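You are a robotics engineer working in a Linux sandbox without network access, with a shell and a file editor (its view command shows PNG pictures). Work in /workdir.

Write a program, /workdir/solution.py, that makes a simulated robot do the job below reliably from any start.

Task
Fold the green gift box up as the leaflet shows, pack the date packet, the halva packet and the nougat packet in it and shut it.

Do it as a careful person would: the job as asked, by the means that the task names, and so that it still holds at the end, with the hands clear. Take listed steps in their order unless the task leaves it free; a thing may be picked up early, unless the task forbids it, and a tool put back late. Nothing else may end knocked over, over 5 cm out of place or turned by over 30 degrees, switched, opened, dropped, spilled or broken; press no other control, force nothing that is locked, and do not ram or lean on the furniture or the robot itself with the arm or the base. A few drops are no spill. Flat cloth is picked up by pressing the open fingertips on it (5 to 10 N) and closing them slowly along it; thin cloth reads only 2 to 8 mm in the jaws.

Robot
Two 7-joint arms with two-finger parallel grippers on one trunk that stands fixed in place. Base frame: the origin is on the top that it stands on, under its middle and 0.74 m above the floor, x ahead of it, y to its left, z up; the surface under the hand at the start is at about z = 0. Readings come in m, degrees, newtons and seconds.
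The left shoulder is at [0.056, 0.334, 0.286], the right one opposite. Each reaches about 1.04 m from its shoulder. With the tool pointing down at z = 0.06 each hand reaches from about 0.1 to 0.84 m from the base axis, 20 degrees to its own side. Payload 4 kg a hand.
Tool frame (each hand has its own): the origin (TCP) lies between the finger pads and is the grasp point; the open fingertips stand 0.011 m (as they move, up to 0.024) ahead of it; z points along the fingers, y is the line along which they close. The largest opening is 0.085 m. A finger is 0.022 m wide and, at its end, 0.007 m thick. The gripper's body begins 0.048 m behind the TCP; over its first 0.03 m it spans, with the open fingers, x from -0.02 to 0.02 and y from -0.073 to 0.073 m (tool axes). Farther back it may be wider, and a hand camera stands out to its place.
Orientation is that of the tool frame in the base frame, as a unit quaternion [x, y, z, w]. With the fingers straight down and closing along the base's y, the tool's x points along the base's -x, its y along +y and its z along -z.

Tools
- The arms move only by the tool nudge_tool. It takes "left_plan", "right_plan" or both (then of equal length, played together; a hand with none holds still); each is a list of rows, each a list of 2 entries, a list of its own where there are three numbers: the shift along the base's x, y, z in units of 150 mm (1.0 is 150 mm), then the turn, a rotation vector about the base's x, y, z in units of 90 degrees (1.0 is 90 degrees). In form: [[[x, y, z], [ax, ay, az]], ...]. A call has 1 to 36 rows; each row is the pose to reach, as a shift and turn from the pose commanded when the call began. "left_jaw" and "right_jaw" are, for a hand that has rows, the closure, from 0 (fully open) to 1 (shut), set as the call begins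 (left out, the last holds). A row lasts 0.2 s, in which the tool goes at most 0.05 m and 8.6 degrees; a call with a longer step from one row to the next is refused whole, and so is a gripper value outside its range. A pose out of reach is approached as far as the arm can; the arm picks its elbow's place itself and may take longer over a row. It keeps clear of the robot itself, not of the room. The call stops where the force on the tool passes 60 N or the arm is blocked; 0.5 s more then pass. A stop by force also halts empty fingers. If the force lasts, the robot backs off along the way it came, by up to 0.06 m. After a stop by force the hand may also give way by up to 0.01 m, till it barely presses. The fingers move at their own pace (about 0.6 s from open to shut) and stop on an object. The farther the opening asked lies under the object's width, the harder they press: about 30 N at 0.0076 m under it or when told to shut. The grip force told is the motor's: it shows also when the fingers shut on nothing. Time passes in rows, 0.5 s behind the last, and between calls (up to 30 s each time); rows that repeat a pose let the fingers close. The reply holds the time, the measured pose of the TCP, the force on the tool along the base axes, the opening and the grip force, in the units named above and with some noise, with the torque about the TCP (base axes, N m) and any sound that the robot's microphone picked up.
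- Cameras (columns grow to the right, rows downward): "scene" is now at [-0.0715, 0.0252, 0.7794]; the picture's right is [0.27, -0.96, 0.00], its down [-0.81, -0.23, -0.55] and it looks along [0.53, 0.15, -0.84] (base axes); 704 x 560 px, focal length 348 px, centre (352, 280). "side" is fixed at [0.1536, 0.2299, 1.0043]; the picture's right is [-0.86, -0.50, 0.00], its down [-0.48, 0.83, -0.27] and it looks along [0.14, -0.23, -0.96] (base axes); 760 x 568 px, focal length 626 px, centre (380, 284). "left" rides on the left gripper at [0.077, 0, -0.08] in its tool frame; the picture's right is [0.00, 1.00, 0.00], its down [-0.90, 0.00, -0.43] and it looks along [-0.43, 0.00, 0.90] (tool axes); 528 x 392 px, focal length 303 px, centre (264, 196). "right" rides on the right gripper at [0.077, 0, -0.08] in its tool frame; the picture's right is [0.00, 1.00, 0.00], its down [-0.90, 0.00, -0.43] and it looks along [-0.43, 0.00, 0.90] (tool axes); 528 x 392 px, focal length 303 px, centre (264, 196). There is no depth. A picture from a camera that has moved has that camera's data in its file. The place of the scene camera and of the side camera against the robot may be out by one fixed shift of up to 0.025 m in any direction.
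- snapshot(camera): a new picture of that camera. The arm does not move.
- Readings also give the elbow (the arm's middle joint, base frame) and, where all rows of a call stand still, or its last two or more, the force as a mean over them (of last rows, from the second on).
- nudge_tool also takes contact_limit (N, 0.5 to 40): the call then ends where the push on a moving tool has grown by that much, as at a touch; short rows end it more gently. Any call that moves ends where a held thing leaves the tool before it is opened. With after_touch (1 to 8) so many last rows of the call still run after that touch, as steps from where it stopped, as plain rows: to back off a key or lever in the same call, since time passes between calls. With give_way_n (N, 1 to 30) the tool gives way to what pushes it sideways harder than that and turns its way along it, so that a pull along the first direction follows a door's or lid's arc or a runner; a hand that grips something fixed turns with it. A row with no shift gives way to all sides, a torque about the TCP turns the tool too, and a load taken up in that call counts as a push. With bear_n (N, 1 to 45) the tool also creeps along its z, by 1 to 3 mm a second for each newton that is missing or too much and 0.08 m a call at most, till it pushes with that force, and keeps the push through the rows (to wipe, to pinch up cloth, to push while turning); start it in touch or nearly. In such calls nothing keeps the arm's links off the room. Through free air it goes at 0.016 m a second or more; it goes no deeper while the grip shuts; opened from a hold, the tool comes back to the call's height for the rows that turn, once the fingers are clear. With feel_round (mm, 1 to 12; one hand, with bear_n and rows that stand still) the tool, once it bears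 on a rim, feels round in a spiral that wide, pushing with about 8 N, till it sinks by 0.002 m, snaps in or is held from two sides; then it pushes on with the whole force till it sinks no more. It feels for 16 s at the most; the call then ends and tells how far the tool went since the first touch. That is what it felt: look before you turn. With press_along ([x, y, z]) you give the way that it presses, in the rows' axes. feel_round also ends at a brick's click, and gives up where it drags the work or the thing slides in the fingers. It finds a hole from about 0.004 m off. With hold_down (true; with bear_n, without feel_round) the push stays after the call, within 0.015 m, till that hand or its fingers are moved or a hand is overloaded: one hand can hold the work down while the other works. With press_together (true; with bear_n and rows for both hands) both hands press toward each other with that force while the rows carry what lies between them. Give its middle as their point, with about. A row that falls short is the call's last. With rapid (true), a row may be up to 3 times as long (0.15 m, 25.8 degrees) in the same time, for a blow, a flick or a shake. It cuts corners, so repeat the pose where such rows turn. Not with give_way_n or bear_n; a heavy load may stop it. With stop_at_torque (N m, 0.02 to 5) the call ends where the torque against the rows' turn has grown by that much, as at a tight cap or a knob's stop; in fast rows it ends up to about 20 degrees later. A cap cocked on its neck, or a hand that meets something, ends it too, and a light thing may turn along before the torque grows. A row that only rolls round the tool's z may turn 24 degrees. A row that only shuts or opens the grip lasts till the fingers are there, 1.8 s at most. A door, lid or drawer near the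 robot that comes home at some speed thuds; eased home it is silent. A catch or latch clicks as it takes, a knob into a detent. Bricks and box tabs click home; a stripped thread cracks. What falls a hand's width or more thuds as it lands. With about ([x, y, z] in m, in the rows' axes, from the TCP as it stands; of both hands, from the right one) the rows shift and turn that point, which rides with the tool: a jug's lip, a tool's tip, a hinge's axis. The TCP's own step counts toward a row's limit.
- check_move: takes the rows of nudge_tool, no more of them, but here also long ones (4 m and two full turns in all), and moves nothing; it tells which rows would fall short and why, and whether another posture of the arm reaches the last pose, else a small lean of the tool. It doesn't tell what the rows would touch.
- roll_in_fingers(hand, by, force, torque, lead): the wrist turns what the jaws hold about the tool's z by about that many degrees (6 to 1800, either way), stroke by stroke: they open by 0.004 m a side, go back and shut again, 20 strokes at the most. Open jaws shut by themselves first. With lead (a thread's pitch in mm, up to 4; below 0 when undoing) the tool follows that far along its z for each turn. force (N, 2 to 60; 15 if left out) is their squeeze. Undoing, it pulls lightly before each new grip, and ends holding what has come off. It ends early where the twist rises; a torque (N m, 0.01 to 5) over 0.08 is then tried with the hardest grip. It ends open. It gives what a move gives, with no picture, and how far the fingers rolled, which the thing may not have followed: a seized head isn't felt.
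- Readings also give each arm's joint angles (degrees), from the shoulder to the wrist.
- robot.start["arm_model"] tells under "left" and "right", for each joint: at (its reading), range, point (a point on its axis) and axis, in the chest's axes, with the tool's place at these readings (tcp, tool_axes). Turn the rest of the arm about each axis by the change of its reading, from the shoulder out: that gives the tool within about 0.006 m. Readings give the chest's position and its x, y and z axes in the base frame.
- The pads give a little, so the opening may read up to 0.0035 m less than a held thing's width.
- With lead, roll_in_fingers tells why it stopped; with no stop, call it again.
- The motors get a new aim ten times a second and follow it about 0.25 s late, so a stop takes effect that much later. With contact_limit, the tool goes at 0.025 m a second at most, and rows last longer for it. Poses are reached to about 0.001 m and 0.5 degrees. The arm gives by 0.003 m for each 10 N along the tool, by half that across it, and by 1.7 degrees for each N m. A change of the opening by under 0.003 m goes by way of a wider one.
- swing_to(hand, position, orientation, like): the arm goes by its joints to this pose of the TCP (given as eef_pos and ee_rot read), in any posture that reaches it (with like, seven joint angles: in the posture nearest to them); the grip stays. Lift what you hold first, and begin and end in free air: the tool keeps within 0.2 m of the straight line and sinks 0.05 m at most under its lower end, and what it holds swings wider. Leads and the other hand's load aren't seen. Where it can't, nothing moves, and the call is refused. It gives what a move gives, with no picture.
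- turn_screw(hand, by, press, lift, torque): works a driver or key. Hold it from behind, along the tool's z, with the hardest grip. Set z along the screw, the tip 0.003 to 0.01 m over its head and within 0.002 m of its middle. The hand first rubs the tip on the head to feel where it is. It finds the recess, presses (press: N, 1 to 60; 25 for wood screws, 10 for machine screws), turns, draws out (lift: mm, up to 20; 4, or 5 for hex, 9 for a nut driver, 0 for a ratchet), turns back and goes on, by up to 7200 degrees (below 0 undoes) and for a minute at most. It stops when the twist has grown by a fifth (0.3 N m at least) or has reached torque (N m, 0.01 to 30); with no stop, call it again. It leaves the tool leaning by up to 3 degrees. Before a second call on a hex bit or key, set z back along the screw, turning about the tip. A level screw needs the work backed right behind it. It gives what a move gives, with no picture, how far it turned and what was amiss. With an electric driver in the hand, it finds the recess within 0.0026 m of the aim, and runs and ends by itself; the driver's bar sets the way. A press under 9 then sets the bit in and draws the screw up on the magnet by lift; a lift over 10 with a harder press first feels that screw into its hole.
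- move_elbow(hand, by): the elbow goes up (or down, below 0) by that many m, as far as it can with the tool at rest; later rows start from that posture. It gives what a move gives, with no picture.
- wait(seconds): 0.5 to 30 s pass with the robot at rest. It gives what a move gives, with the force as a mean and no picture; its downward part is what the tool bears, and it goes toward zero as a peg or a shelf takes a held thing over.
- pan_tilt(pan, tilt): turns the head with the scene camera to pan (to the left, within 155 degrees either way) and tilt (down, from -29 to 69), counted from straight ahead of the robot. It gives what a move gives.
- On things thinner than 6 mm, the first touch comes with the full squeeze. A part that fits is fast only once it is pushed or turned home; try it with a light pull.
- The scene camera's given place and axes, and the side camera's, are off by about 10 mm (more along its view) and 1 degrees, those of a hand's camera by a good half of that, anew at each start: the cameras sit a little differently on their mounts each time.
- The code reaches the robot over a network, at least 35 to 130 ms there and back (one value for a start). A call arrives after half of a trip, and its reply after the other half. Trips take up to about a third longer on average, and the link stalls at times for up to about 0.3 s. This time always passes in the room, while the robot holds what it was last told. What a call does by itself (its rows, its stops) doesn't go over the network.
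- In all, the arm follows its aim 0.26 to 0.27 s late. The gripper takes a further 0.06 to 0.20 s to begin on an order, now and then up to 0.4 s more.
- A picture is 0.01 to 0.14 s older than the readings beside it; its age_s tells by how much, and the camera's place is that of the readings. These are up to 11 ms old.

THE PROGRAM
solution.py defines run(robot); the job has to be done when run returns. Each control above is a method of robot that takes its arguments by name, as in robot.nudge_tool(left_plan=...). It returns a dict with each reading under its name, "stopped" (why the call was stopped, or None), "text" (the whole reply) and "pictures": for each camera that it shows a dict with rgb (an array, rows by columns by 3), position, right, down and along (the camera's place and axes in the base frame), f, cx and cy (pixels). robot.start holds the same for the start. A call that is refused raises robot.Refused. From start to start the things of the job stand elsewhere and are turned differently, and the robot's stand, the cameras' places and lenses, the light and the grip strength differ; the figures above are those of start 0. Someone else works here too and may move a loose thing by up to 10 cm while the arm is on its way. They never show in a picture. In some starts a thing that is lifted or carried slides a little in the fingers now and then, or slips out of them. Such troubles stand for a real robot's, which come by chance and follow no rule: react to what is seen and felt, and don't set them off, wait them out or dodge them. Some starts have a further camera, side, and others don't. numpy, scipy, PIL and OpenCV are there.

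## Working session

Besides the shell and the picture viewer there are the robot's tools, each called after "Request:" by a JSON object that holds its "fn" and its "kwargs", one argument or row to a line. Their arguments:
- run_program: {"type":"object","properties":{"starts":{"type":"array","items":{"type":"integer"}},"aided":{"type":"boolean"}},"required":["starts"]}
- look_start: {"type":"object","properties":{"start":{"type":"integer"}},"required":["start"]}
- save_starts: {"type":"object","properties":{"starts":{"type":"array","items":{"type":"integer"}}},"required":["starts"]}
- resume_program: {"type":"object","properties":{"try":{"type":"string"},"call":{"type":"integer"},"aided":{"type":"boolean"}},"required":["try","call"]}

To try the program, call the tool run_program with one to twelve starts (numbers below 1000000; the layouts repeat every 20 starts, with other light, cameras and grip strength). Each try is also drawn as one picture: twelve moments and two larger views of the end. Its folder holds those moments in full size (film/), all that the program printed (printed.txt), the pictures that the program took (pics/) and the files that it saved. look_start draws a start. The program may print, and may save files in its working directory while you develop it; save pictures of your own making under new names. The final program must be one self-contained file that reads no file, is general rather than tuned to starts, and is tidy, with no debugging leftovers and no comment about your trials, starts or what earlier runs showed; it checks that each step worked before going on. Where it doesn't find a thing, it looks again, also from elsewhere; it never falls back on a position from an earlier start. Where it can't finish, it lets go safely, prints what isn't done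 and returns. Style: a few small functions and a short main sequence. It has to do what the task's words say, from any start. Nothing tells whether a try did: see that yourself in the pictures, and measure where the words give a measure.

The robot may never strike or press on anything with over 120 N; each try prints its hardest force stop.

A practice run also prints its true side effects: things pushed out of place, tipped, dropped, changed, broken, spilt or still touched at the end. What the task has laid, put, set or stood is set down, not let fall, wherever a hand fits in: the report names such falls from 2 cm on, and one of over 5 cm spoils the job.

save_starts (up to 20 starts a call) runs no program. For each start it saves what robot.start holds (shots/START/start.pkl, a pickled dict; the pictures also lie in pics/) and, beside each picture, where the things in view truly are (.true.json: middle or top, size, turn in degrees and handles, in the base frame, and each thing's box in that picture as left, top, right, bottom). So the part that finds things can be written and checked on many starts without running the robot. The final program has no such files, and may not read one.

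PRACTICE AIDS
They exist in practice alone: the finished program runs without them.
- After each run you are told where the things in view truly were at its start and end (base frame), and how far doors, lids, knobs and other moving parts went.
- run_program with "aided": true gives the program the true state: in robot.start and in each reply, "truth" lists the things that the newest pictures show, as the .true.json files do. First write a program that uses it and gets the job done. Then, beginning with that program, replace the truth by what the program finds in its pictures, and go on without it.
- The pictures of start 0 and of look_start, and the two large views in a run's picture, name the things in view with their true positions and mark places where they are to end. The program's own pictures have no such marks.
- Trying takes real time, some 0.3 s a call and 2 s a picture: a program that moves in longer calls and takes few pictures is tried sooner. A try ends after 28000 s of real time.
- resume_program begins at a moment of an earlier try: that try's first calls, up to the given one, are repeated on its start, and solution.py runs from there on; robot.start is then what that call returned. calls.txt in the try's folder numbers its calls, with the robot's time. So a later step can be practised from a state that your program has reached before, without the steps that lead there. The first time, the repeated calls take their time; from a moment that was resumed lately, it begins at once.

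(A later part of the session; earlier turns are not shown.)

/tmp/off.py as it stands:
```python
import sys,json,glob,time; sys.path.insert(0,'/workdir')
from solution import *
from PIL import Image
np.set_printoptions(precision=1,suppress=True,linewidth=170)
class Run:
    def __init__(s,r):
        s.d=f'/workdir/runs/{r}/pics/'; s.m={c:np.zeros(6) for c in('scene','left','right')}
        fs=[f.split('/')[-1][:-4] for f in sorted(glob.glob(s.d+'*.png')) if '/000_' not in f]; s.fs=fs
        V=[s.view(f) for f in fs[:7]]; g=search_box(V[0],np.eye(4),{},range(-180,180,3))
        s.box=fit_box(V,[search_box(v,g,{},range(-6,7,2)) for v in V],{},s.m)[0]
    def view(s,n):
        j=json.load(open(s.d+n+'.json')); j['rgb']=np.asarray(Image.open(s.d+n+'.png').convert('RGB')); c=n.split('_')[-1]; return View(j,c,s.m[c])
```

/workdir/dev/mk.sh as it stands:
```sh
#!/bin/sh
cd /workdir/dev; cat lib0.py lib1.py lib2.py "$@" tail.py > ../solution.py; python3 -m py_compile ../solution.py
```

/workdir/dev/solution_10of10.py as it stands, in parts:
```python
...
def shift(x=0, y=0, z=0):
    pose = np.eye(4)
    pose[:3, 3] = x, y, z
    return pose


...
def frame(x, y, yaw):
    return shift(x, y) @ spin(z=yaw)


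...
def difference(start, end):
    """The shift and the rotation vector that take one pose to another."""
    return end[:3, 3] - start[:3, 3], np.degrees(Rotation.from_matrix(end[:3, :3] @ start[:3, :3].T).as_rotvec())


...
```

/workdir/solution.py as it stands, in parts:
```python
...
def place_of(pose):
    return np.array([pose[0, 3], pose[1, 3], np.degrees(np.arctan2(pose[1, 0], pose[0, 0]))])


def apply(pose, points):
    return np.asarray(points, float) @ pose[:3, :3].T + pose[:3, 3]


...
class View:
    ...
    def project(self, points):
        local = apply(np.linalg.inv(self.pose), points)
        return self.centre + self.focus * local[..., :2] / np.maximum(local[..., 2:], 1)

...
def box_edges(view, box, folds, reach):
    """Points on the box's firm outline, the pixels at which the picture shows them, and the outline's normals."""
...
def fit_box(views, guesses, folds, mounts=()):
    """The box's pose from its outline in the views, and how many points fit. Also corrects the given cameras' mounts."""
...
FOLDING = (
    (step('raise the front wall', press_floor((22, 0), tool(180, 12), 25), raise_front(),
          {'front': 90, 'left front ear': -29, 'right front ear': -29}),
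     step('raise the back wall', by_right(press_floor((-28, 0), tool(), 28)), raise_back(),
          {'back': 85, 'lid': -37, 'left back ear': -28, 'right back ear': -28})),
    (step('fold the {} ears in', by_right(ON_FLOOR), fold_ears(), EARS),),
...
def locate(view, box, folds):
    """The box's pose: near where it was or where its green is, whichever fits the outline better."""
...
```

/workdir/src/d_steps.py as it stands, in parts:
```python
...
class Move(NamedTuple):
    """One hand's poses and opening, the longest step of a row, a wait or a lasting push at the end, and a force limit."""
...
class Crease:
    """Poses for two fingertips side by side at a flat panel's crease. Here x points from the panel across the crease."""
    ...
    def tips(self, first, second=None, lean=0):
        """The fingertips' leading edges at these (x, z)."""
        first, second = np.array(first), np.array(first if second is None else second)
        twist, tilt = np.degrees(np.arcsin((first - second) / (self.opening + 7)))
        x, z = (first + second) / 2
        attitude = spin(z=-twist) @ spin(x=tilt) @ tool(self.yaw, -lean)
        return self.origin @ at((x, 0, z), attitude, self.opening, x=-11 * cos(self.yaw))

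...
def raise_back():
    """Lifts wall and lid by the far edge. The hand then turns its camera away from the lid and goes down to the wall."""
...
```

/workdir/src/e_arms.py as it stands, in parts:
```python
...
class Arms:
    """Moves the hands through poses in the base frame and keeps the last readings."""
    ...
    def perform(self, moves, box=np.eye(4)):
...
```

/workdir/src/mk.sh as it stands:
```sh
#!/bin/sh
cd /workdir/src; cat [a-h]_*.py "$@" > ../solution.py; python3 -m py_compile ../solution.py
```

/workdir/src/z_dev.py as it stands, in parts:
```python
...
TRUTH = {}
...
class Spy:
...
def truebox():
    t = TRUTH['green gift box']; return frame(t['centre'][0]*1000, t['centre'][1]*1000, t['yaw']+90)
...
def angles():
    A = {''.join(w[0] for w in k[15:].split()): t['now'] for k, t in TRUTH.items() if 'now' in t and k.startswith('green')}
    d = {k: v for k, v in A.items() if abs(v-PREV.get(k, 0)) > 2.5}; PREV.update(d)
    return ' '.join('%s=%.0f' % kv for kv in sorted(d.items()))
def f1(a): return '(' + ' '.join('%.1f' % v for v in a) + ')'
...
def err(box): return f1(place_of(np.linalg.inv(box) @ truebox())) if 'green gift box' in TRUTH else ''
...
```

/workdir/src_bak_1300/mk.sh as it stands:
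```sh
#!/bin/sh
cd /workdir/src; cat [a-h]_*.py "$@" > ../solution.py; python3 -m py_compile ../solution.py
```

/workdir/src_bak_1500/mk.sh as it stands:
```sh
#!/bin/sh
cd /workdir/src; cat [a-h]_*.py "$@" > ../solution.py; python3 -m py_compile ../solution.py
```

View /workdir/runs/086_start203/film.png

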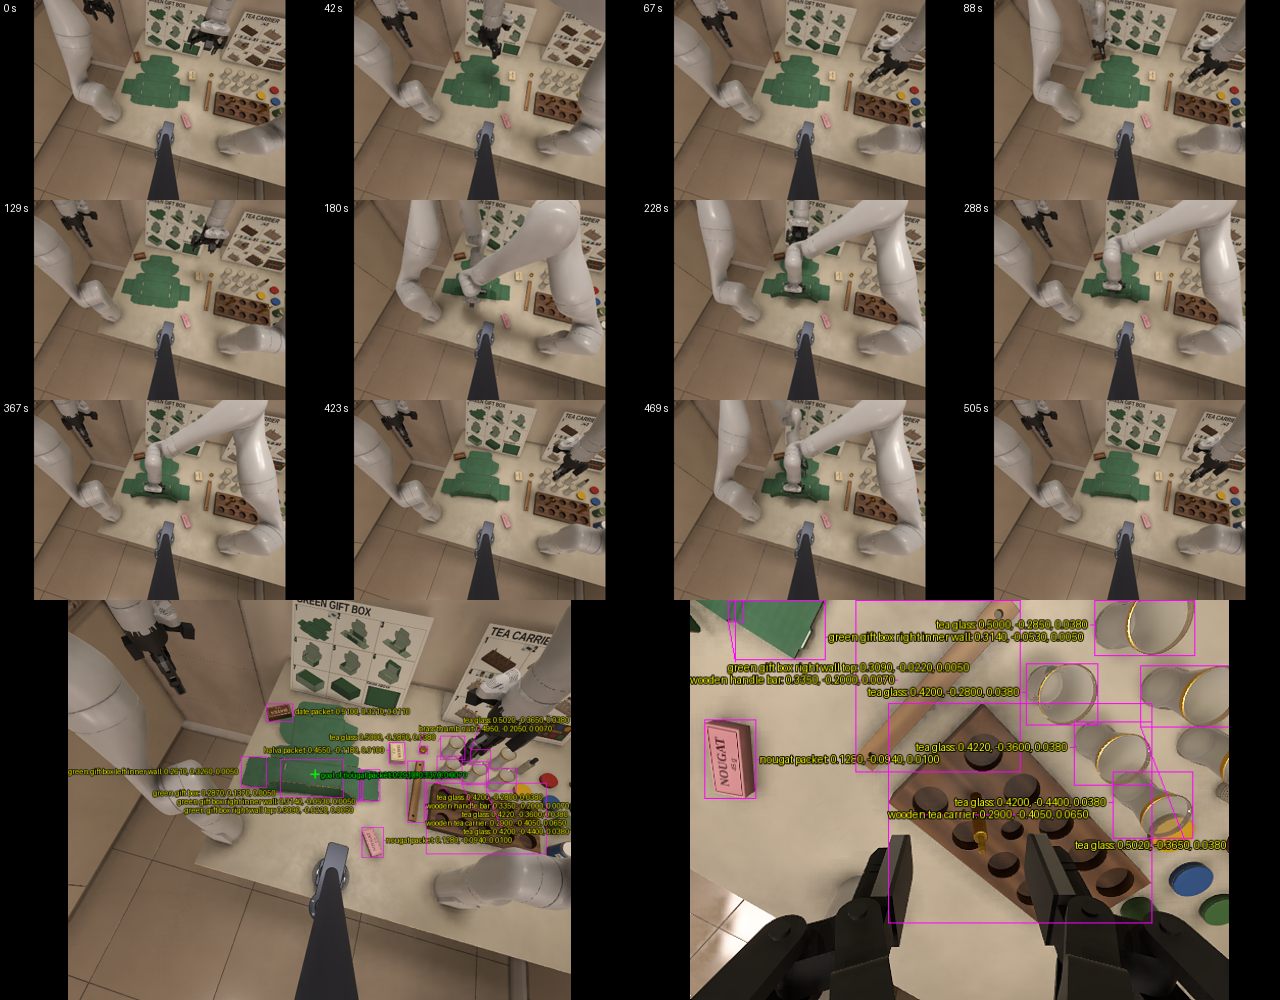

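```bash
cd /workdir; cat > /tmp/c3.py <<'E'
exec(open('/tmp/off.py').read())
R=Run('086_start203'); print(place_of(R.box), R.m)
f=FOLDING[0][0].folds; b=R.box
print(place_of(locate(R.view('083_scene'),b,{})))
c=Image.new('RGB',(1400,700))
for n in ('106','107','113','138','139','168','169','197','198','226'):
    v=R.view(n+'_scene'); b=locate(v,b,f); print(n,place_of(b),fit_box([v],[b],f)[1])
for k,(n,f) in enumerate((('083',{}),('226',f))):
    v=R.view(n+'_scene'); b=locate(v,b,f)
    p,px,_=box_edges(v,b,f,4); m=v.project(apply(b,(80,0,0))).astype(int); h=100; z=3.5
    im=np.clip(v.rgb*220/np.percentile(v.rgb,90),0,255).astype(np.uint8)
    im=np.array(Image.fromarray(im).crop((m[0]-h,m[1]-h,m[0]+h,m[1]+h)).resize((700,700),Image.BICUBIC))
    g=lambda q:tuple(np.round((q-m+h+.5)*z).astype(int))
    for q in px: cv2.circle(im,g(q),1,(255,0,0),-1)
    for q in v.project(apply(b,p)): cv2.circle(im,g(q),1,(0,0,255),-1)
    c.paste(Image.fromarray(im),(k*700,0))
c.save('/workdir/v/a.png')
E
python3 /tmp/c3.py; grep -n "back wall" runs/080_start100/log.txt | cut -c1-200; grep -n "def at" -A10 solution.py
```

```text
[285.2 132.7   7.8] {'scene': array([ 4.7, -2.2, 15.5,  0.3,  0.7, -0.2]), 'left': array([-0.4, -3.8, 12. , -0.2, -0. , -0.4]), 'right': array([-4.8,  2.3, -4.2, -0.7,  0.2,  0.4])}
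[285.2 132.7   7.8]
106 [288.4 132.5   8.1] 380
107 [288.4 132.5   8.1] 380
113 [288.4 132.6   8.1] 314
138 [287.3 133.7   8.3] 295
139 [287.3 133.7   8.3] 295
168 [287.5 134.5   8.3] 290
169 [287.5 134.5   8.3] 292
197 [288.4 135.5   8.3] 253
198 [288.4 135.5   8.3] 251
226 [288.5 136.3   8.2] 249
122:#### 114 t294 raise the back wall: (271 101 -0) e(-0.8 -0.1 0.3) bw=85 l=-36 lbe=-27 rbe=-27 (8 0 16 0 8 15) c0 
352:def at(point, attitude, opening=0, x=0, y=0):
353-    """The pose that has the spot (x, y) at the level of the fingertips on the point."""
354-    return shift(*point) @ attitude @ shift(-x, -y, -finger_length(opening))
355-
356-
357-def over(pose):
358-    return shift(z=max(0, HIGH - pose[2, 3])) @ pose
359-
360-
361-def press_floor(point, attitude, force):
362-    pose = at((*point, 5), attitude)
--
1355:    def attempt(self, hold, work):
1356-        """Holds the box and works on it. Returns whether the moves ran to their end."""
1357-        try:
1358-            self.arms.perform(hold, self.box)
1359-            self.check_box()
1360-            self.arms.perform(work, self.box)
1361-            self.arms.go_home()
1362-        except Trouble as trouble:
1363-            self.recover(trouble, (work[0].hand, OTHER[work[0].hand]))
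1364-            return False
1365-        return True
```

View /workdir/v/a.png

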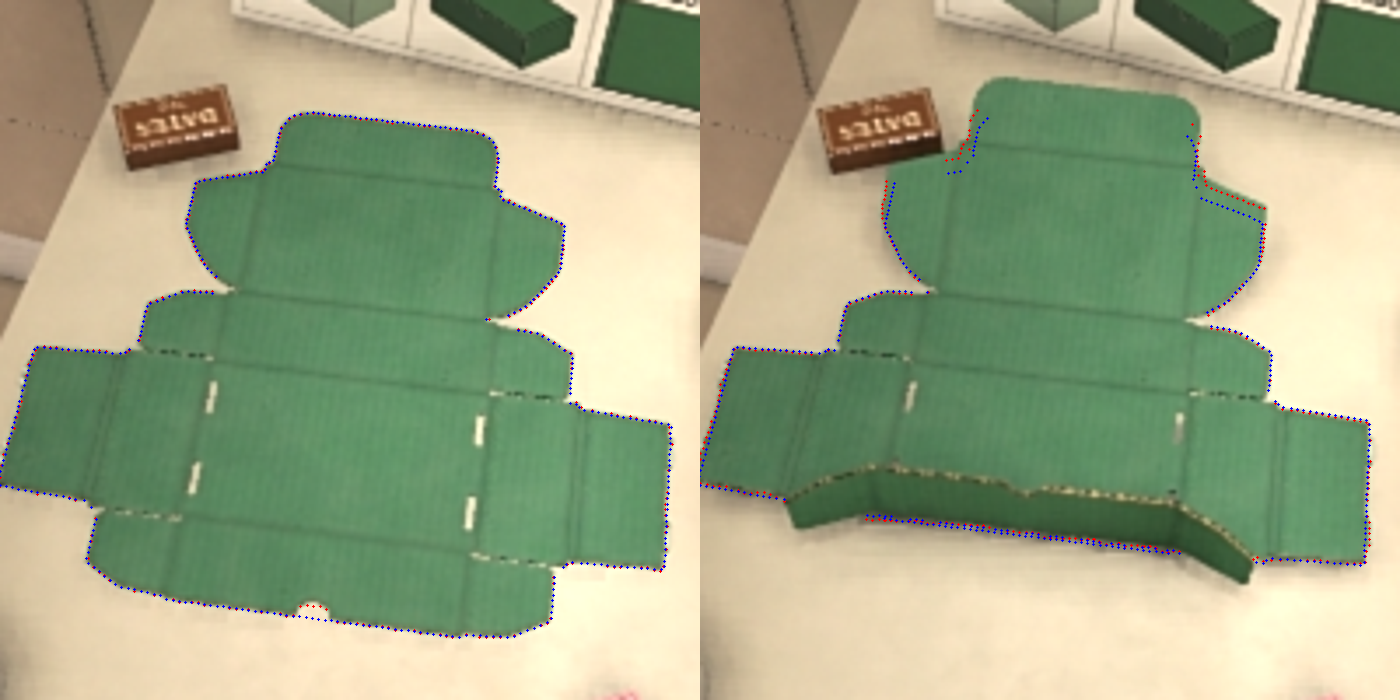

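```bash
cd /workdir; cat > src/x8.py <<'E'

def run(robot):
    robot = Spy(robot); arms = Arms(robot); box = frame(288.4, 132.5, 8.1)
    robot.snapshot(camera='side'); print(err(box), angles())
    moves = list(raise_back())
    arms.perform(moves[:2], box); robot.snapshot(camera='left'); print('under', err(box), angles())
    for k, pose in enumerate(moves[2].path):
        arms.perform([moves[2]._replace(path=[pose])], box); f = arms.reply['left_ft_force']; robot.snapshot(camera='left')
        print(k, err(box), angles(), f, f1(difference(box @ pose, arms.pose('left'))[0]))
    for move in moves[3:6]:
        arms.perform([move], box); f = arms.reply['left_ft_force']; robot.snapshot(camera='left'); print(err(box), angles(), f)
E
cd src; ./mk.sh z_dev.py x8.py
```

```text
(no output)
```

Request:
{"fn": "resume_program", "kwargs": {
  "try": "086_start203",
  "call": 90,
  "aided": true
}}

```text
start 203: the program ran to its end; ended at 244 s after 29 calls; force stops 0; side effects: gift box is still touched; gift box flap is still touched; picture: runs/087_start203/film.png
truly, at the start (base frame, m): green gift box middle [0.285, 0.133, 0.002], turned -82.0 degrees; date packet middle [0.495, 0.336, 0.011], turned 30.0 degrees; green gift box inside top [0.289, 0.134, 0.003], turned -82.0 degrees; halva packet middle [0.447, -0.074, 0.01], turned -169.0 degrees; nougat packet middle [0.128, -0.094, 0.01], turned 32.0 degrees; green gift box right inner wall middle [0.311, -0.057, 0.002], turned to 0.0 degrees (shut 90.0, open 0.0); green gift box right wall top middle [0.307, -0.025, 0.002], turned to 0.0 degrees (shut 90.0, open 0.0); green gift box right back ear middle [0.387, 0.025, 0.002], turned to 0.0 degrees (shut 90.0, open 0.0); green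 gift box right outer wall middle [0.302, 0.007, 0.002], turned to -0.0 degrees (shut 90.0, open 0.0); wooden handle bar middle [0.335, -0.2, 0.007], turned 0.0 degrees; green gift box right lid wing middle [0.474, 0.049, 0.002], turned to 0.0 degrees (shut 90.0, open 0.0); green gift box left lid wing middle [0.445, 0.264, 0.002], turned to 0.0 degrees (shut 90.0, open 0.0); green gift box right front ear middle [0.216, 0.002, 0.002], turned to -0.0 degrees (shut 90.0, open 0.0); tea glass middle [0.42, -0.28, 0.038], turned 0.0 degrees; brass thumb nut middle [0.495, -0.205, 0.007], turned 0.0 degrees; green gift box left back ear middle [0.355, 0.265, 0.002], turned to 0.0 degrees (shut 90.0, open 0.0)
truly, at the end (base frame, m): green gift box middle [0.288, 0.134, 0.002], turned -82.0 degrees; date packet middle [0.51, 0.321, 0.011], turned 120.0 degrees; halva packet middle [0.455, -0.118, 0.01], turned -169.0 degrees; nougat packet middle [0.128, -0.094, 0.01], turned 32.0 degrees; green gift box tuck flap middle [0.351, 0.143, 0.199], turned to 1.9 degrees (shut 90.0, open 0.0); green gift box front wall middle [0.23, 0.126, 0.03], turned to 89.9 degrees (shut 90.0, open 0.0); green gift box lid middle [0.355, 0.143, 0.116], turned to 11.7 degrees (shut 90.0, open 0.0); green gift box back wall middle [0.352, 0.143, 0.03], turned to 80.1 degrees (shut 90.0, open 0.0); green gift box left front ear middle [0.203, 0.242, 0.029], turned to -24.2 degrees (shut 90.0, open 0.0); green gift box right front ear middle [0.235, 0.007, 0.029], turned to -24.2 degrees (shut 90.0, open 0.0); green gift box right lid wing middle [0.37, 0.036, 0.117], turned to -0.0 degrees (shut 90.0, open 0.0); green gift box left outer wall middle [0.271, 0.26, 0.002], turned to 0.1 degrees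 (shut 90.0, open 0.0); green gift box right outer wall middle [0.306, 0.007, 0.002], turned to 0.0 degrees (shut 90.0, open 0.0); green gift box left lid wing middle [0.34, 0.25, 0.117], turned to 0.0 degrees (shut 90.0, open 0.0); green gift box left back ear middle [0.335, 0.262, 0.029], turned to 0.0 degrees (shut 90.0, open 0.0); green gift box right back ear middle [0.368, 0.023, 0.029], turned to 0.0 degrees (shut 90.0, open 0.0)
truly, parts that move: green gift box right inner wall turns from 90 (shut) to 0 (open) degrees: 0 at the start, 0 to 0 on the way, -0 at the end; green gift box right wall top turns from 90 (shut) to 0 (open) degrees: 0 at the start, 0 to 0 on the way, -0 at the end; green gift box right back ear turns from 90 (shut) to 0 (open) degrees: 0 at the start, 0 to 0 on the way, 0 at the end; green gift box right outer wall turns from 90 (shut) to 0 (open) degrees: -0 at the start, -0 to 0.1 on the way, 0 at the end; green gift box right lid wing turns from 90 (shut) to 0 (open) degrees: 0 at the start, 0 to 0 on the way, -0 at the end; green gift box left lid wing turns from 90 (shut) to 0 (open) degrees: 0 at the start, 0 to 0 on the way, 0 at the end; green gift box right front ear turns from 90 (shut) to 0 (open) degrees: -0 at the start, -48.2 to -0 on the way, -24.2 at the end; green gift box left back ear turns from 90 (shut) to 0 (open) degrees: 0 at the start, 0 to 0 on the way, 0 at the end
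(0.7 0.4 -0.1) fw=90 lfe=-24 rfe=-24
under (-0.3 0.6 -0.1) l=3
0 (-0.3 0.6 -0.1) bw=4 [7.3, 2.6, 0.5] (4.8 1.9 1.4)
1 (-0.3 0.6 -0.1) bw=6 l=8 [6.7, 2.2, 1.3] (3.5 1.7 1.9)
2 (-0.3 0.6 -0.1) bw=10 l=12 tf=4 [5.6, 2.3, 0.9] (2.4 1.3 1.0)
3 (-0.3 0.6 -0.1) bw=14 l=14 [1.9, 1.5, 0.7] (1.2 0.8 -0.1)
4 (-0.3 0.6 -0.1) bw=22 l=17 [1.2, -0.3, -0.3] (0.2 -0.9 -1.8)
5 (-0.3 0.6 -0.1) bw=32 [1.3, -0.4, -1.4] (-0.8 0.6 -0.8)
6 (-0.2 1.5 -0.1) bw=42 [0.0, 0.6, -1.8] (0.6 0.2 -0.5)
7 (-0.2 1.5 -0.1) bw=55 [1.1, 0.2, -0.2] (1.0 0.1 0.1)
(-0.2 1.5 -0.1) bw=65 l=14 [0.5, 0.5, 0.5]
(-0.2 1.5 -0.1) bw=79 [0.9, 0.6, 1.0]
(-0.2 1.5 -0.1)  [0.9, -0.5, -1.4]
```

```bash
cd /workdir; cat > src/x8.py <<'E'

def run(robot):
    robot = Spy(robot); arms = Arms(robot); box = frame(288.4, 132.5, 8.1)
    for k, move in enumerate(list(raise_back())[:8]):
        arms.perform([move], box); f = arms.reply['left_ft_force']
        if k: robot.snapshot(camera='left')
        print(k, robot.t, err(box), angles(), f, f1(difference(box @ move.path[-1], arms.pose('left'))[0]), arms.reply['left_joint angles'])
E
cd src; ./mk.sh z_dev.py x8.py
```

```text
(no output)
```

Request:
{"fn": "resume_program", "kwargs": {
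  "try": "086_start203",
  "call": 90,
  "aided": true
}}

```text
start 203: the program ran to its end; ended at 257 s after 20 calls; force stops 0; side effects: gift box is still touched; gift box back is still touched; gift box lid is still touched; picture: runs/088_start203/film.png
truly, at the start (base frame, m): green gift box middle [0.285, 0.133, 0.002], turned -82.0 degrees; date packet middle [0.495, 0.336, 0.011], turned 30.0 degrees; green gift box inside top [0.289, 0.134, 0.003], turned -82.0 degrees; halva packet middle [0.447, -0.074, 0.01], turned -169.0 degrees; nougat packet middle [0.128, -0.094, 0.01], turned 32.0 degrees; green gift box right inner wall middle [0.311, -0.057, 0.002], turned to 0.0 degrees (shut 90.0, open 0.0); green gift box right wall top middle [0.307, -0.025, 0.002], turned to 0.0 degrees (shut 90.0, open 0.0); green gift box right back ear middle [0.387, 0.025, 0.002], turned to 0.0 degrees (shut 90.0, open 0.0); green gift box right outer wall middle [0.302, 0.007, 0.002], turned to -0.0 degrees (shut 90.0, open 0.0); wooden handle bar middle [0.335, -0.2, 0.007], turned 0.0 degrees; green gift box right lid wing middle [0.474, 0.049, 0.002], turned to 0.0 degrees (shut 90.0, open 0.0); green gift box left lid wing middle [0.445, 0.264, 0.002], turned to 0.0 degrees (shut 90.0, open 0.0); green gift box right front ear middle [0.216, 0.002, 0.002], turned to -0.0 degrees (shut 90.0, open 0.0); tea glass middle [0.42, -0.28, 0.038], turned 0.0 degrees; brass thumb nut middle [0.495, -0.205, 0.007], turned 0.0 degrees; green gift box left back ear middle [0.355, 0.265, 0.002], turned to 0.0 degrees (shut 90.0, open 0.0)
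truly, at the end (base frame, m): green gift box middle [0.288, 0.134, 0.002], turned -82.0 degrees; date packet middle [0.51, 0.321, 0.011], turned 120.0 degrees; green gift box inside top [0.292, 0.134, 0.003], turned -82.0 degrees; halva packet middle [0.455, -0.118, 0.01], turned -169.0 degrees; nougat packet middle [0.128, -0.094, 0.01], turned 32.0 degrees; green gift box back wall middle [0.321, 0.138, 0.014], turned to 153.7 degrees (shut 90.0, open 0.0); green gift box front wall middle [0.23, 0.126, 0.03], turned to 89.9 degrees (shut 90.0, open 0.0); green gift box lid middle [0.305, 0.136, 0.084], turned to -74.3 degrees (shut 90.0, open 0.0); green gift box right back ear middle [0.346, 0.031, 0.033], turned to -55.0 degrees (shut 90.0, open 0.0); green gift box left back ear middle [0.316, 0.249, 0.033], turned to -55.0 degrees (shut 90.0, open 0.0); green gift box right lid wing middle [0.32, 0.029, 0.085], turned to -0.0 degrees (shut 90.0, open 0.0); green gift box left front ear middle [0.203, 0.242, 0.029], turned to -24.2 degrees (shut 90.0, open 0.0); green gift box right front ear middle [0.235, 0.007, 0.029], turned to -24.2 degrees (shut 90.0, open 0.0); green gift box left lid wing middle [0.291, 0.244, 0.085], turned to 0.0 degrees (shut 90.0, open 0.0); green gift box left outer wall middle [0.271, 0.26, 0.002], turned to 0.0 degrees (shut 90.0, open 0.0); green gift box right outer wall middle [0.305, 0.008, 0.002], turned to 0.0 degrees (shut 90.0, open 0.0)
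truly, parts that move: green gift box right inner wall turns from 90 (shut) to 0 (open) degrees: 0 at the start, 0 to 0 on the way, -0 at the end; green gift box right wall top turns from 90 (shut) to 0 (open) degrees: 0 at the start, 0 to 0 on the way, -0 at the end; green gift box right back ear turns from 90 (shut) to 0 (open) degrees: 0 at the start, -55 to 0 on the way, -55 at the end; green gift box right outer wall turns from 90 (shut) to 0 (open) degrees: -0 at the start, -0 to -0 on the way, 0 at the end; green gift box right lid wing turns from 90 (shut) to 0 (open) degrees: 0 at the start, 0 to 0 on the way, -0 at the end; green gift box left lid wing turns from 90 (shut) to 0 (open) degrees: 0 at the start, 0 to 0 on the way, 0 at the end; green gift box right front ear turns from 90 (shut) to 0 (open) degrees: -0 at the start, -24.2 to -0 on the way, -24.2 at the end; green gift box left back ear turns from 90 (shut) to 0 (open) degrees: 0 at the start, -55 to 0 on the way, -55 at the end
0 220.5 (0.7 0.4 -0.1) fw=90 lfe=-24 rfe=-24 [0.4, -0.4, 1.2] (-0.9 0.4 1.5) [-1.0, 56.1, -32.3, 82.6, 34.6, 51.6, 135.9]
1 224.3 (-0.3 0.6 -0.1) l=3 [8.8, 2.3, 0.2] (5.0 2.3 2.0) [-0.2, 55.3, -30.2, 85.5, 34.0, 48.2, 129.8]
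2 227.9 (-0.3 0.6 -0.1) bw=55 l=17 tf=4 [1.1, -0.5, -0.2] (-0.8 -0.2 0.9) [-6.4, 39.2, -43.9, 85.0, 14.5, 79.3, 134.0]
3 229.4 (-0.3 0.6 -0.1) bw=65 l=14 [1.2, 0.0, 0.3] (-0.7 0.2 1.1) [-7.3, 37.8, -45.1, 86.5, 12.3, 80.6, 133.7]
4 236.5 (-0.2 1.5 -0.1) bw=78 [1.2, -0.5, 0.2] (0.3 0.2 -0.7) [20.5, 29.7, 0.0, 92.2, -11.7, 80.7, -24.5]
5 238.3 (-0.2 1.5 -0.1)  [0.3, 0.3, 0.1] (-0.5 1.1 -0.5) [20.3, 29.8, -0.2, 94.5, -12.1, 78.2, -23.7]
6 244.4 (-0.2 1.5 -0.1) bw=89 l=6 tf=1 [3.1, 0.5, 1.4] (0.8 0.8 -0.0) [20.5, 43.5, -0.7, 102.3, -13.6, 57.4, -19.5]
7 257.3 (-0.2 1.5 -0.1) bw=154 l=-74 lbe=-55 rbe=-55 [10.2, 2.4, 28.5] (7.7 0.9 11.1) [21.8, 45.0, -2.2, 109.1, -15.6, 49.4, -19.3]
```

```bash
cd /workdir; cat > src/x8.py <<'E'

def run(robot):
    robot = Spy(robot); arms = Arms(robot); box = frame(288.4, 132.5, 8.1); moves = list(raise_back())
    print(arms.reply['left_ft_force'], [f1(difference(box @ m.path[-1], arms.pose('left'))[0]) for m in moves[1:5]])
    robot.snapshot(camera='left'); robot.snapshot(camera='side'); print(err(box), angles())
E
cd src; ./mk.sh z_dev.py x8.py; cd ..; python3 - <<'E'
from PIL import Image
d='runs/086_start203/'
c=Image.new('RGB',(1400,1000))
for k,n in enumerate(('film/06_228s','film/10_469s','pics/107_scene','pics/138_scene','pics/168_scene','pics/197_scene')):
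    im=Image.open(d+n+'.png'); print(im.size); c.paste(im.crop((200,60,440,320)).resize((466,500),Image.BICUBIC),(k%3*466,k//3*500))
c.save('v/a.png')
E
```

```text
(640, 400)
(640, 400)
(704, 560)
(704, 560)
(704, 560)
(704, 560)
```

Request:
{"fn": "resume_program", "kwargs": {
  "try": "086_start203",
  "call": 93,
  "aided": true
}}

```text
start 203: the program ran to its end; ended at 225 s after 2 calls; force stops 0; side effects: gift box is still touched; gift box flap is still touched; picture: runs/089_start203/film.png
truly, at the start (base frame, m): green gift box middle [0.285, 0.133, 0.002], turned -82.0 degrees; date packet middle [0.495, 0.336, 0.011], turned 30.0 degrees; green gift box inside top [0.289, 0.134, 0.003], turned -82.0 degrees; halva packet middle [0.447, -0.074, 0.01], turned -169.0 degrees; nougat packet middle [0.128, -0.094, 0.01], turned 32.0 degrees; green gift box right inner wall middle [0.311, -0.057, 0.002], turned to 0.0 degrees (shut 90.0, open 0.0); green gift box right wall top middle [0.307, -0.025, 0.002], turned to 0.0 degrees (shut 90.0, open 0.0); green gift box right back ear middle [0.387, 0.025, 0.002], turned to 0.0 degrees (shut 90.0, open 0.0); green gift box right outer wall middle [0.302, 0.007, 0.002], turned to -0.0 degrees (shut 90.0, open 0.0); wooden handle bar middle [0.335, -0.2, 0.007], turned 0.0 degrees; green gift box right lid wing middle [0.474, 0.049, 0.002], turned to 0.0 degrees (shut 90.0, open 0.0); green gift box left lid wing middle [0.445, 0.264, 0.002], turned to 0.0 degrees (shut 90.0, open 0.0); green gift box right front ear middle [0.216, 0.002, 0.002], turned to -0.0 degrees (shut 90.0, open 0.0); tea glass middle [0.42, -0.28, 0.038], turned 0.0 degrees; brass thumb nut middle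 [0.495, -0.205, 0.007], turned 0.0 degrees; green gift box left back ear middle [0.355, 0.265, 0.002], turned to 0.0 degrees (shut 90.0, open 0.0)
truly, at the end (base frame, m): green gift box middle [0.288, 0.134, 0.002], turned -82.0 degrees; date packet middle [0.51, 0.321, 0.011], turned 120.0 degrees; halva packet middle [0.455, -0.118, 0.01], turned -169.0 degrees; nougat packet middle [0.128, -0.094, 0.01], turned 32.0 degrees; green gift box front wall middle [0.229, 0.125, 0.03], turned to 89.9 degrees (shut 90.0, open 0.0); green gift box tuck flap middle [0.543, 0.17, 0.003], turned to -0.0 degrees (shut 90.0, open 0.0); green gift box back wall middle [0.375, 0.146, 0.002], turned to 0.1 degrees (shut 90.0, open 0.0); green gift box lid middle [0.461, 0.158, 0.002], turned to 0.4 degrees (shut 90.0, open 0.0); green gift box left front ear middle [0.202, 0.241, 0.029], turned to -24.2 degrees (shut 90.0, open 0.0); green gift box right front ear middle [0.236, 0.006, 0.029], turned to -24.2 degrees (shut 90.0, open 0.0); green gift box left outer wall middle [0.27, 0.26, 0.002], turned to 0.1 degrees (shut 90.0, open 0.0); green gift box right outer wall middle [0.306, 0.007, 0.002], turned to 0.0 degrees (shut 90.0, open 0.0); box leaflet middle [0.7, 0.107, 0.143], turned -91.0 degrees; green gift box right lid wing middle [0.477, 0.051, 0.002], turned to 0.0 degrees (shut 90.0, open 0.0); green gift box left lid wing middle [0.446, 0.266, 0.002], turned to 0.0 degrees (shut 90.0, open 0.0); green gift box left wall top middle [0.265, 0.292, 0.002], turned to -0.0 degrees (shut 90.0, open 0.0)
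truly, parts that move: green gift box right inner wall turns from 90 (shut) to 0 (open) degrees: 0 at the start, 0 to 0 on the way, -0 at the end; green gift box right wall top turns from 90 (shut) to 0 (open) degrees: 0 at the start, 0 to 0 on the way, -0 at the end; green gift box right back ear turns from 90 (shut) to 0 (open) degrees: 0 at the start, 0 to 0 on the way, 0 at the end; green gift box right outer wall turns from 90 (shut) to 0 (open) degrees: -0 at the start, -0 to -0 on the way, 0 at the end; green gift box right lid wing turns from 90 (shut) to 0 (open) degrees: 0 at the start, 0 to 0 on the way, 0 at the end; green gift box left lid wing turns from 90 (shut) to 0 (open) degrees: 0 at the start, 0 to 0 on the way, 0 at the end; green gift box right front ear turns from 90 (shut) to 0 (open) degrees: -0 at the start, -24.2 to -0 on the way, -24.2 at the end; green gift box left back ear turns from 90 (shut) to 0 (open) degrees: 0 at the start, 0 to 0 on the way, 0 at the end
[9.8, 0.4, -0.7] ['(5.3 1.4 2.1)', '(141.1 20.8 -188.5)', '(161.8 23.7 -199.3)', '(204.6 29.8 -193.6)']
(-0.2 1.5 -0.1) fw=90 lfe=-24 rfe=-24
```

View /workdir/v/a.png

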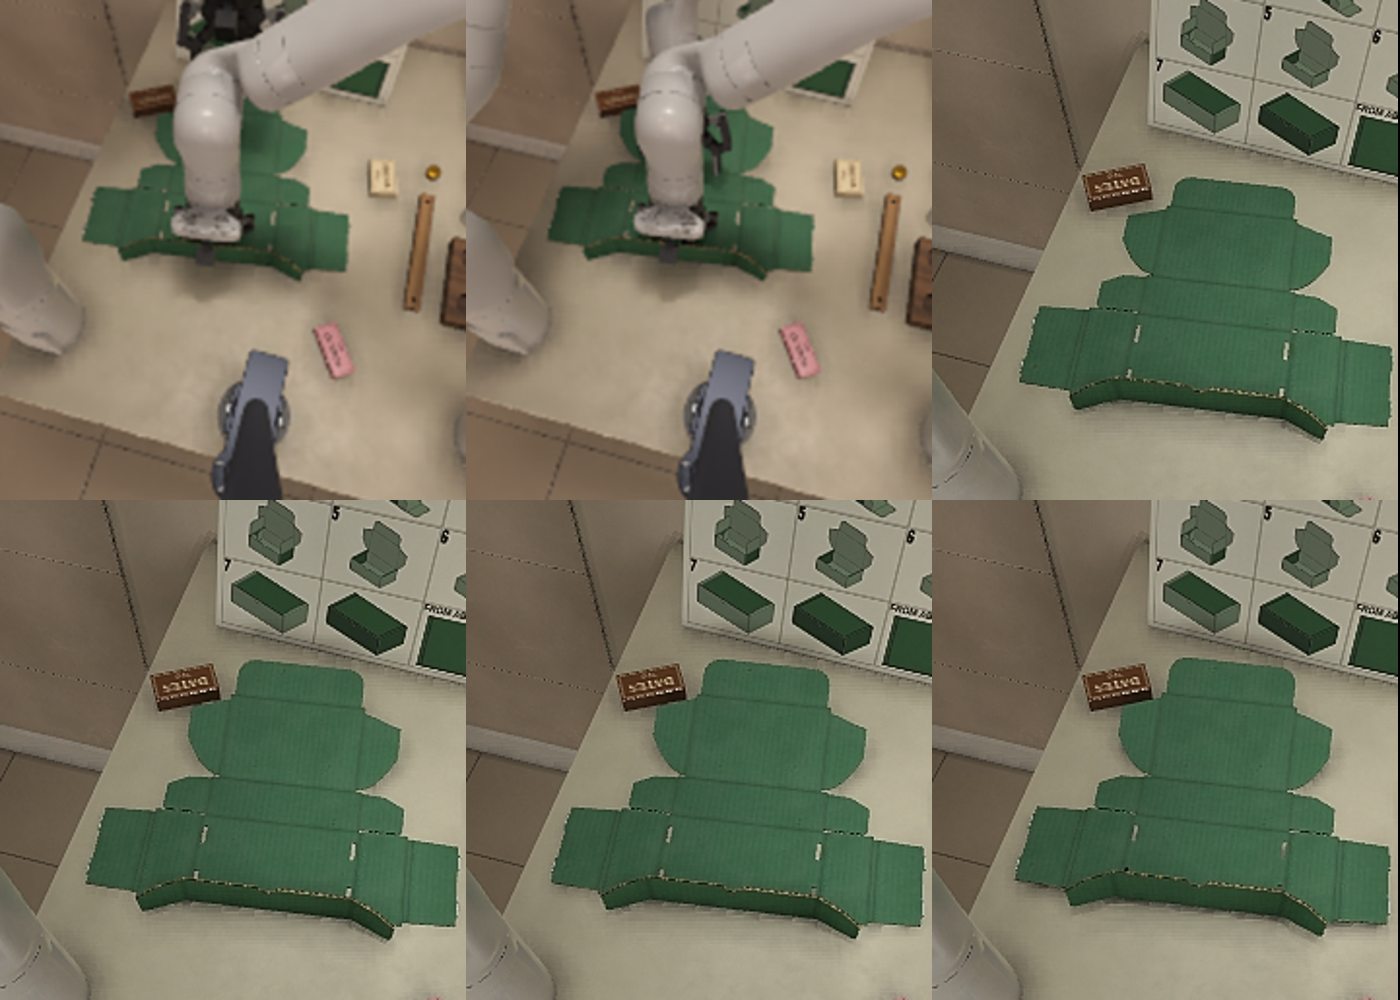

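```bash
cd /workdir; cat > src/x8.py <<'E'

def run(robot):
    robot = Spy(robot); arms = Arms(robot); moves = list(raise_back())
    first = robot.t < 250
    box = frame(288.4, 132.5, 8.1) if first else frame(287.3, 133.7, 8.3)
    robot.snapshot(camera='side'); print(err(box), angles())
    if not first:
        arms.perform(moves[:2], box); f = arms.reply['left_ft_force']; robot.snapshot(camera='left'); print('under', err(box), angles(), f)
    for k, pose in enumerate(moves[2].path):
        arms.perform([moves[2]._replace(path=[pose])], box); f = arms.reply['left_ft_force']; robot.snapshot(camera='left')
        print(k, err(box), angles(), f, f1(difference(box @ pose, arms.pose('left'))[0]))
E
cd src; ./mk.sh z_dev.py x8.py
```

```text
(no output)
```

Request:
{"fn": "resume_program", "kwargs": {
  "try": "086_start203",
  "call": 93,
  "aided": true
}}

```text
start 203: the program ran to its end; ended at 233 s after 17 calls; force stops 0; side effects: gift box is still touched; picture: runs/090_start203/film.png
truly, at the start (base frame, m): green gift box middle [0.285, 0.133, 0.002], turned -82.0 degrees; date packet middle [0.495, 0.336, 0.011], turned 30.0 degrees; green gift box inside top [0.289, 0.134, 0.003], turned -82.0 degrees; halva packet middle [0.447, -0.074, 0.01], turned -169.0 degrees; nougat packet middle [0.128, -0.094, 0.01], turned 32.0 degrees; green gift box right inner wall middle [0.311, -0.057, 0.002], turned to 0.0 degrees (shut 90.0, open 0.0); green gift box right wall top middle [0.307, -0.025, 0.002], turned to 0.0 degrees (shut 90.0, open 0.0); green gift box right back ear middle [0.387, 0.025, 0.002], turned to 0.0 degrees (shut 90.0, open 0.0); green gift box right outer wall middle [0.302, 0.007, 0.002], turned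 to -0.0 degrees (shut 90.0, open 0.0); wooden handle bar middle [0.335, -0.2, 0.007], turned 0.0 degrees; green gift box right lid wing middle [0.474, 0.049, 0.002], turned to 0.0 degrees (shut 90.0, open 0.0); green gift box left lid wing middle [0.445, 0.264, 0.002], turned to 0.0 degrees (shut 90.0, open 0.0); green gift box right front ear middle [0.216, 0.002, 0.002], turned to -0.0 degrees (shut 90.0, open 0.0); tea glass middle [0.42, -0.28, 0.038], turned 0.0 degrees; brass thumb nut middle [0.495, -0.205, 0.007], turned 0.0 degrees; green gift box left back ear middle [0.355, 0.265, 0.002], turned to 0.0 degrees (shut 90.0, open 0.0)
truly, at the end (base frame, m): green gift box middle [0.282, 0.134, 0.002], turned -82.0 degrees; date packet middle [0.51, 0.321, 0.011], turned 120.0 degrees; green gift box inside top [0.286, 0.135, 0.003], turned -82.0 degrees; halva packet middle [0.455, -0.118, 0.01], turned -169.0 degrees; nougat packet middle [0.128, -0.094, 0.01], turned 32.0 degrees; green gift box front wall middle [0.223, 0.126, 0.03], turned to 89.6 degrees (shut 90.0, open 0.0); green gift box back wall middle [0.369, 0.147, 0.002], turned to -0.0 degrees (shut 90.0, open 0.0); green gift box left front ear middle [0.196, 0.242, 0.029], turned to -24.2 degrees (shut 90.0, open 0.0); green gift box right front ear middle [0.229, 0.007, 0.029], turned to -24.2 degrees (shut 90.0, open 0.0); green gift box left outer wall middle [0.264, 0.261, 0.002], turned to 0.7 degrees (shut 90.0, open 0.0); green gift box right outer wall middle [0.3, 0.008, 0.002], turned to 0.4 degrees (shut 90.0, open 0.0); green gift box left wall top middle [0.26, 0.293, 0.002], turned to -0.1 degrees (shut 90.0, open 0.0); green gift box right wall top middle [0.304, -0.024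, 0.002], turned to -0.0 degrees (shut 90.0, open 0.0); green gift box left back ear middle [0.351, 0.266, 0.002], turned to 0.0 degrees (shut 90.0, open 0.0); green gift box right back ear middle [0.385, 0.027, 0.002], turned to 0.0 degrees (shut 90.0, open 0.0); green gift box lid middle [0.453, 0.159, 0.014], turned to 12.5 degrees (shut 90.0, open 0.0)
truly, parts that move: green gift box right inner wall turns from 90 (shut) to 0 (open) degrees: 0 at the start, 0 to 0 on the way, -0 at the end; green gift box right wall top turns from 90 (shut) to 0 (open) degrees: 0 at the start, 0 to 0 on the way, -0 at the end; green gift box right back ear turns from 90 (shut) to 0 (open) degrees: 0 at the start, 0 to 0 on the way, 0 at the end; green gift box right outer wall turns from 90 (shut) to 0 (open) degrees: -0 at the start, -0 to 0.4 on the way, 0.4 at the end; green gift box right lid wing turns from 90 (shut) to 0 (open) degrees: 0 at the start, 0 to 0 on the way, 0 at the end; green gift box left lid wing turns from 90 (shut) to 0 (open) degrees: 0 at the start, 0 to 0 on the way, 0 at the end; green gift box right front ear turns from 90 (shut) to 0 (open) degrees: -0 at the start, -24.2 to -0 on the way, -24.2 at the end; green gift box left back ear turns from 90 (shut) to 0 (open) degrees: 0 at the start, 0 to 0 on the way, 0 at the end
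(-0.2 1.5 -0.1) fw=90 lfe=-24 rfe=-24
0 (-6.1 2.4 -0.1)  [10.3, 1.1, -0.4] (1.7 1.0 -0.5)
1 (-6.1 2.4 -0.1) bw=3 l=7 tf=4 [14.0, 1.7, 2.0] (2.7 1.5 1.9)
2 (-6.1 2.4 -0.1) l=14 tf=10 [13.7, 1.4, 2.5] (3.1 1.6 2.6)
3 (-6.1 2.4 -0.1) l=23 [10.5, 2.3, 4.2] (1.5 1.0 1.8)
4 (-6.1 2.4 -0.1) l=39 [5.0, 3.1, 3.1] (-1.8 0.4 -1.5)
5 (-6.1 2.4 -0.1) bw=-0 l=12 tf=0 [-0.3, 0.4, -0.5] (-6.3 -0.4 -3.6)
6 (-6.1 2.4 -0.1)  [0.1, 0.2, 1.0] (-5.4 -0.6 -2.7)
7 (-6.1 2.4 -0.1)  [-0.4, 0.4, -0.6] (-4.7 -0.8 -1.9)
```

Request:
{"fn": "resume_program", "kwargs": {
  "try": "086_start203",
  "call": 117,
  "aided": true
}}

```text
start 203: the program ran to its end; ended at 310 s after 21 calls; force stops 0; side effects: gift box is still touched; picture: runs/091_start203/film.png
truly, at the start (base frame, m): green gift box middle [0.285, 0.133, 0.002], turned -82.0 degrees; date packet middle [0.495, 0.336, 0.011], turned 30.0 degrees; green gift box inside top [0.289, 0.134, 0.003], turned -82.0 degrees; halva packet middle [0.447, -0.074, 0.01], turned -169.0 degrees; nougat packet middle [0.128, -0.094, 0.01], turned 32.0 degrees; green gift box right inner wall middle [0.311, -0.057, 0.002], turned to 0.0 degrees (shut 90.0, open 0.0); green gift box right wall top middle [0.307, -0.025, 0.002], turned to 0.0 degrees (shut 90.0, open 0.0); green gift box right back ear middle [0.387, 0.025, 0.002], turned to 0.0 degrees (shut 90.0, open 0.0); green gift box right outer wall middle [0.302, 0.007, 0.002], turned to -0.0 degrees (shut 90.0, open 0.0); wooden handle bar middle [0.335, -0.2, 0.007], turned 0.0 degrees; green gift box right lid wing middle [0.474, 0.049, 0.002], turned to 0.0 degrees (shut 90.0, open 0.0); green gift box left lid wing middle [0.445, 0.264, 0.002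], turned to 0.0 degrees (shut 90.0, open 0.0); green gift box right front ear middle [0.216, 0.002, 0.002], turned to -0.0 degrees (shut 90.0, open 0.0); tea glass middle [0.42, -0.28, 0.038], turned 0.0 degrees; brass thumb nut middle [0.495, -0.205, 0.007], turned 0.0 degrees; green gift box left back ear middle [0.355, 0.265, 0.002], turned to 0.0 degrees (shut 90.0, open 0.0)
truly, at the end (base frame, m): green gift box middle [0.287, 0.135, 0.002], turned -82.0 degrees; date packet middle [0.51, 0.321, 0.011], turned 120.0 degrees; green gift box inside top [0.291, 0.135, 0.003], turned -82.0 degrees; halva packet middle [0.455, -0.118, 0.01], turned -169.0 degrees; nougat packet middle [0.128, -0.094, 0.01], turned 32.0 degrees; green gift box front wall middle [0.229, 0.126, 0.03], turned to 89.9 degrees (shut 90.0, open 0.0); green gift box back wall middle [0.375, 0.147, 0.002], turned to 0.2 degrees (shut 90.0, open 0.0); green gift box left front ear middle [0.201, 0.242, 0.029], turned to -24.2 degrees (shut 90.0, open 0.0); green gift box left outer wall middle [0.269, 0.261, 0.002], turned to 0.1 degrees (shut 90.0, open 0.0); green gift box right front ear middle [0.235, 0.007, 0.029], turned to -24.2 degrees (shut 90.0, open 0.0); green gift box right outer wall middle [0.305, 0.008, 0.002], turned to 0.0 degrees (shut 90.0, open 0.0); green gift box left wall top middle [0.265, 0.293, 0.002], turned to -0.0 degrees (shut 90.0, open 0.0); green gift box left back ear middle [0.356, 0.267, 0.002], turned to 0.0 degrees (shut 90.0, open 0.0); green gift box right wall top middle [0.31, -0.024, 0.002], turned to -0.0 degrees (shut 90.0, open 0.0); green gift box right back ear middle [0.39, 0.027, 0.002], turned to 0.0 degrees (shut 90.0, open 0.0); green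 gift box lid middle [0.458, 0.159, 0.017], turned to 15.1 degrees (shut 90.0, open 0.0)
truly, parts that move: green gift box right inner wall turns from 90 (shut) to 0 (open) degrees: 0 at the start, 0 to 0 on the way, -0 at the end; green gift box right wall top turns from 90 (shut) to 0 (open) degrees: 0 at the start, 0 to 0 on the way, -0 at the end; green gift box right back ear turns from 90 (shut) to 0 (open) degrees: 0 at the start, 0 to 0 on the way, 0 at the end; green gift box right outer wall turns from 90 (shut) to 0 (open) degrees: -0 at the start, -0 to -0 on the way, 0 at the end; green gift box right lid wing turns from 90 (shut) to 0 (open) degrees: 0 at the start, 0 to 0 on the way, -0 at the end; green gift box left lid wing turns from 90 (shut) to 0 (open) degrees: 0 at the start, 0 to 0 on the way, 0 at the end; green gift box right front ear turns from 90 (shut) to 0 (open) degrees: -0 at the start, -24.2 to -0 on the way, -24.2 at the end; green gift box left back ear turns from 90 (shut) to 0 (open) degrees: 0 at the start, 0 to 0 on the way, 0 at the end
(-0.3 0.3 -0.3) fw=90 lfe=-24 rfe=-24
under (-0.3 0.3 -0.3) l=18 [0.5, -0.3, 2.4]
0 (-0.3 0.3 -0.3)  [-0.3, 0.1, -0.2] (0.4 -0.5 -0.5)
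1 (-0.3 0.3 -0.3)  [-0.3, 0.6, -0.1] (0.6 -0.4 -0.2)
2 (-0.3 0.3 -0.3) l=24 [0.6, -0.4, -0.9] (-0.2 -0.7 1.1)
3 (-0.1 1.3 -0.3) bw=4 l=29 [-0.3, 0.3, -0.4] (-0.7 -0.8 0.8)
4 (-0.1 1.3 -0.3) bw=8 l=36 [0.8, 1.0, -0.1] (-0.3 1.1 0.5)
5 (-0.1 1.3 -0.3) bw=12 l=43 [0.9, -0.7, 1.2] (-0.6 0.6 -0.1)
6 (-0.1 1.3 -0.3) bw=17 l=49 tf=3 [1.7, -0.6, -0.6] (-0.1 0.5 0.1)
7 (-0.1 1.3 -0.3) bw=0 l=15 [-0.5, -0.1, 0.1] (-0.7 0.5 -0.1)
```

```bash
cd /workdir; grep -n "get_under" -B2 -A4 src/d_steps.py | sed -n 8,60p; cat > src/x8.py <<'E'

def variant(self, kind, press, rise):
    near, far, inside, low = -self.length - 5, -self.length - 14, press - self.length, -0.5
    old = [((near, low), (far, low)), ((inside, low), (near, low)), ((inside, rise), (near, low)),
           ((inside, rise), (inside, low)), ((near + 2, rise), (inside + 1, low)),
           ((near + 2, low), (inside + 1, low)), ((inside, low), (inside, low))]
    rub = old[1:2] + old[1:6]
    pairs = {'old': old, 'dwell': old[:1] + rub + old[6:], 'twice': old[:1] + rub + [p[::-1] for p in rub[1:]] + old[6:]}[kind]
    return [self.tips(*p) for p in pairs]

def run(robot):
    robot = Spy(robot); arms = Arms(robot); moves = list(raise_back()); robot.snapshot(camera='side'); box = truebox()
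    arms.perform(moves[:1], box); c = Crease(frame(59, 0, 180), 223.5, 85, 180)
    for dx, dz in ((0, 0), (2, 0), (-2, 0), (0, 1), (2, 1), (-2, 1), (0, -1), (2, -1), (0, -2)):
        out = []
        for kind in ('old', 'dwell', 'twice'):
            box = truebox() @ shift(dx, 0, dz)
            arms.perform([Move('left', [moves[0].path[-1]] * 2 + variant(c, kind, 5, 14), step=8)], box)
            robot.snapshot(camera='left'); out.append('%s %.1f' % (kind, 1000 * TRUTH['green gift box tuck flap']['centre'][2]))
            arms.perform([Move('left', [c.tips((-236, 0)), moves[0].path[-1]], step=8)], box)
        print(dx, dz, out)
E
cd src; ./mk.sh z_dev.py x8.py
```

```text
--
110-def raise_front():
111-    crease = Crease(frame(-59, 0, 0), 57.5, 85, 0)
112:    yield from crease.get_under('right', 6, 7, -130)
113-    rising = ((12, 6, 7, 4), (18, 6, 7, 8), (25, 6, 6, 12), (35, 6, 5, 15), (45, 10, 4, 15), (55, 14, 3, 15))
114-    upright = [crease.tips(crease.face(angle, 45), lean=20) for angle in (75, 92)]
115-    yield Move('right', [crease.carry(*stage) for stage in rising] + upright, step=8)
116-    yield from crease.overfold('right', 161, 20, 22)
--
122-    origin = frame(59, 0, 180)
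123-    crease = Crease(origin, 223.5, 85, 180)
124:    yield from crease.get_under('left', 5, 14)
125-    rising = ((7, 5, 5), (12, 4.5, 10), (18, 4.5, 15), (25, 4, 17), (35, 3.5, 18), (45, 3, 18), (55, 2, 18), (68, 1, 18))
126-    yield Move('left', [crease.carry(angle, 14, press, lean) for angle, press, lean in rising], step=20)
127-    x, z = crease.face(75, 198.5)
128-    yield Move('left', [Crease(origin, 0, 0, 180).tips((x, z), lean=20)], SHUT)
--
188-def raise_side():
189-    """Stands the side up, turns the hand astride it and starts the inner wall's roll."""
190:    yield from SIDE_CREASE.get_under('left', 5, 10)
191-    rising = ((8, 5, 4), (14, 5, 8), (22, 5, 12), (35, 4, 15), (50, 3, 15), (65, 2, 15))
192-    upright = Crease.face(80, 106)
193-    yield Move('left', [SIDE_CREASE.carry(angle, 10, press, lean) for angle, press, lean in rising] +
194-               [SIDE_CREASE.tips(upright, lean=15)], step=20)
```

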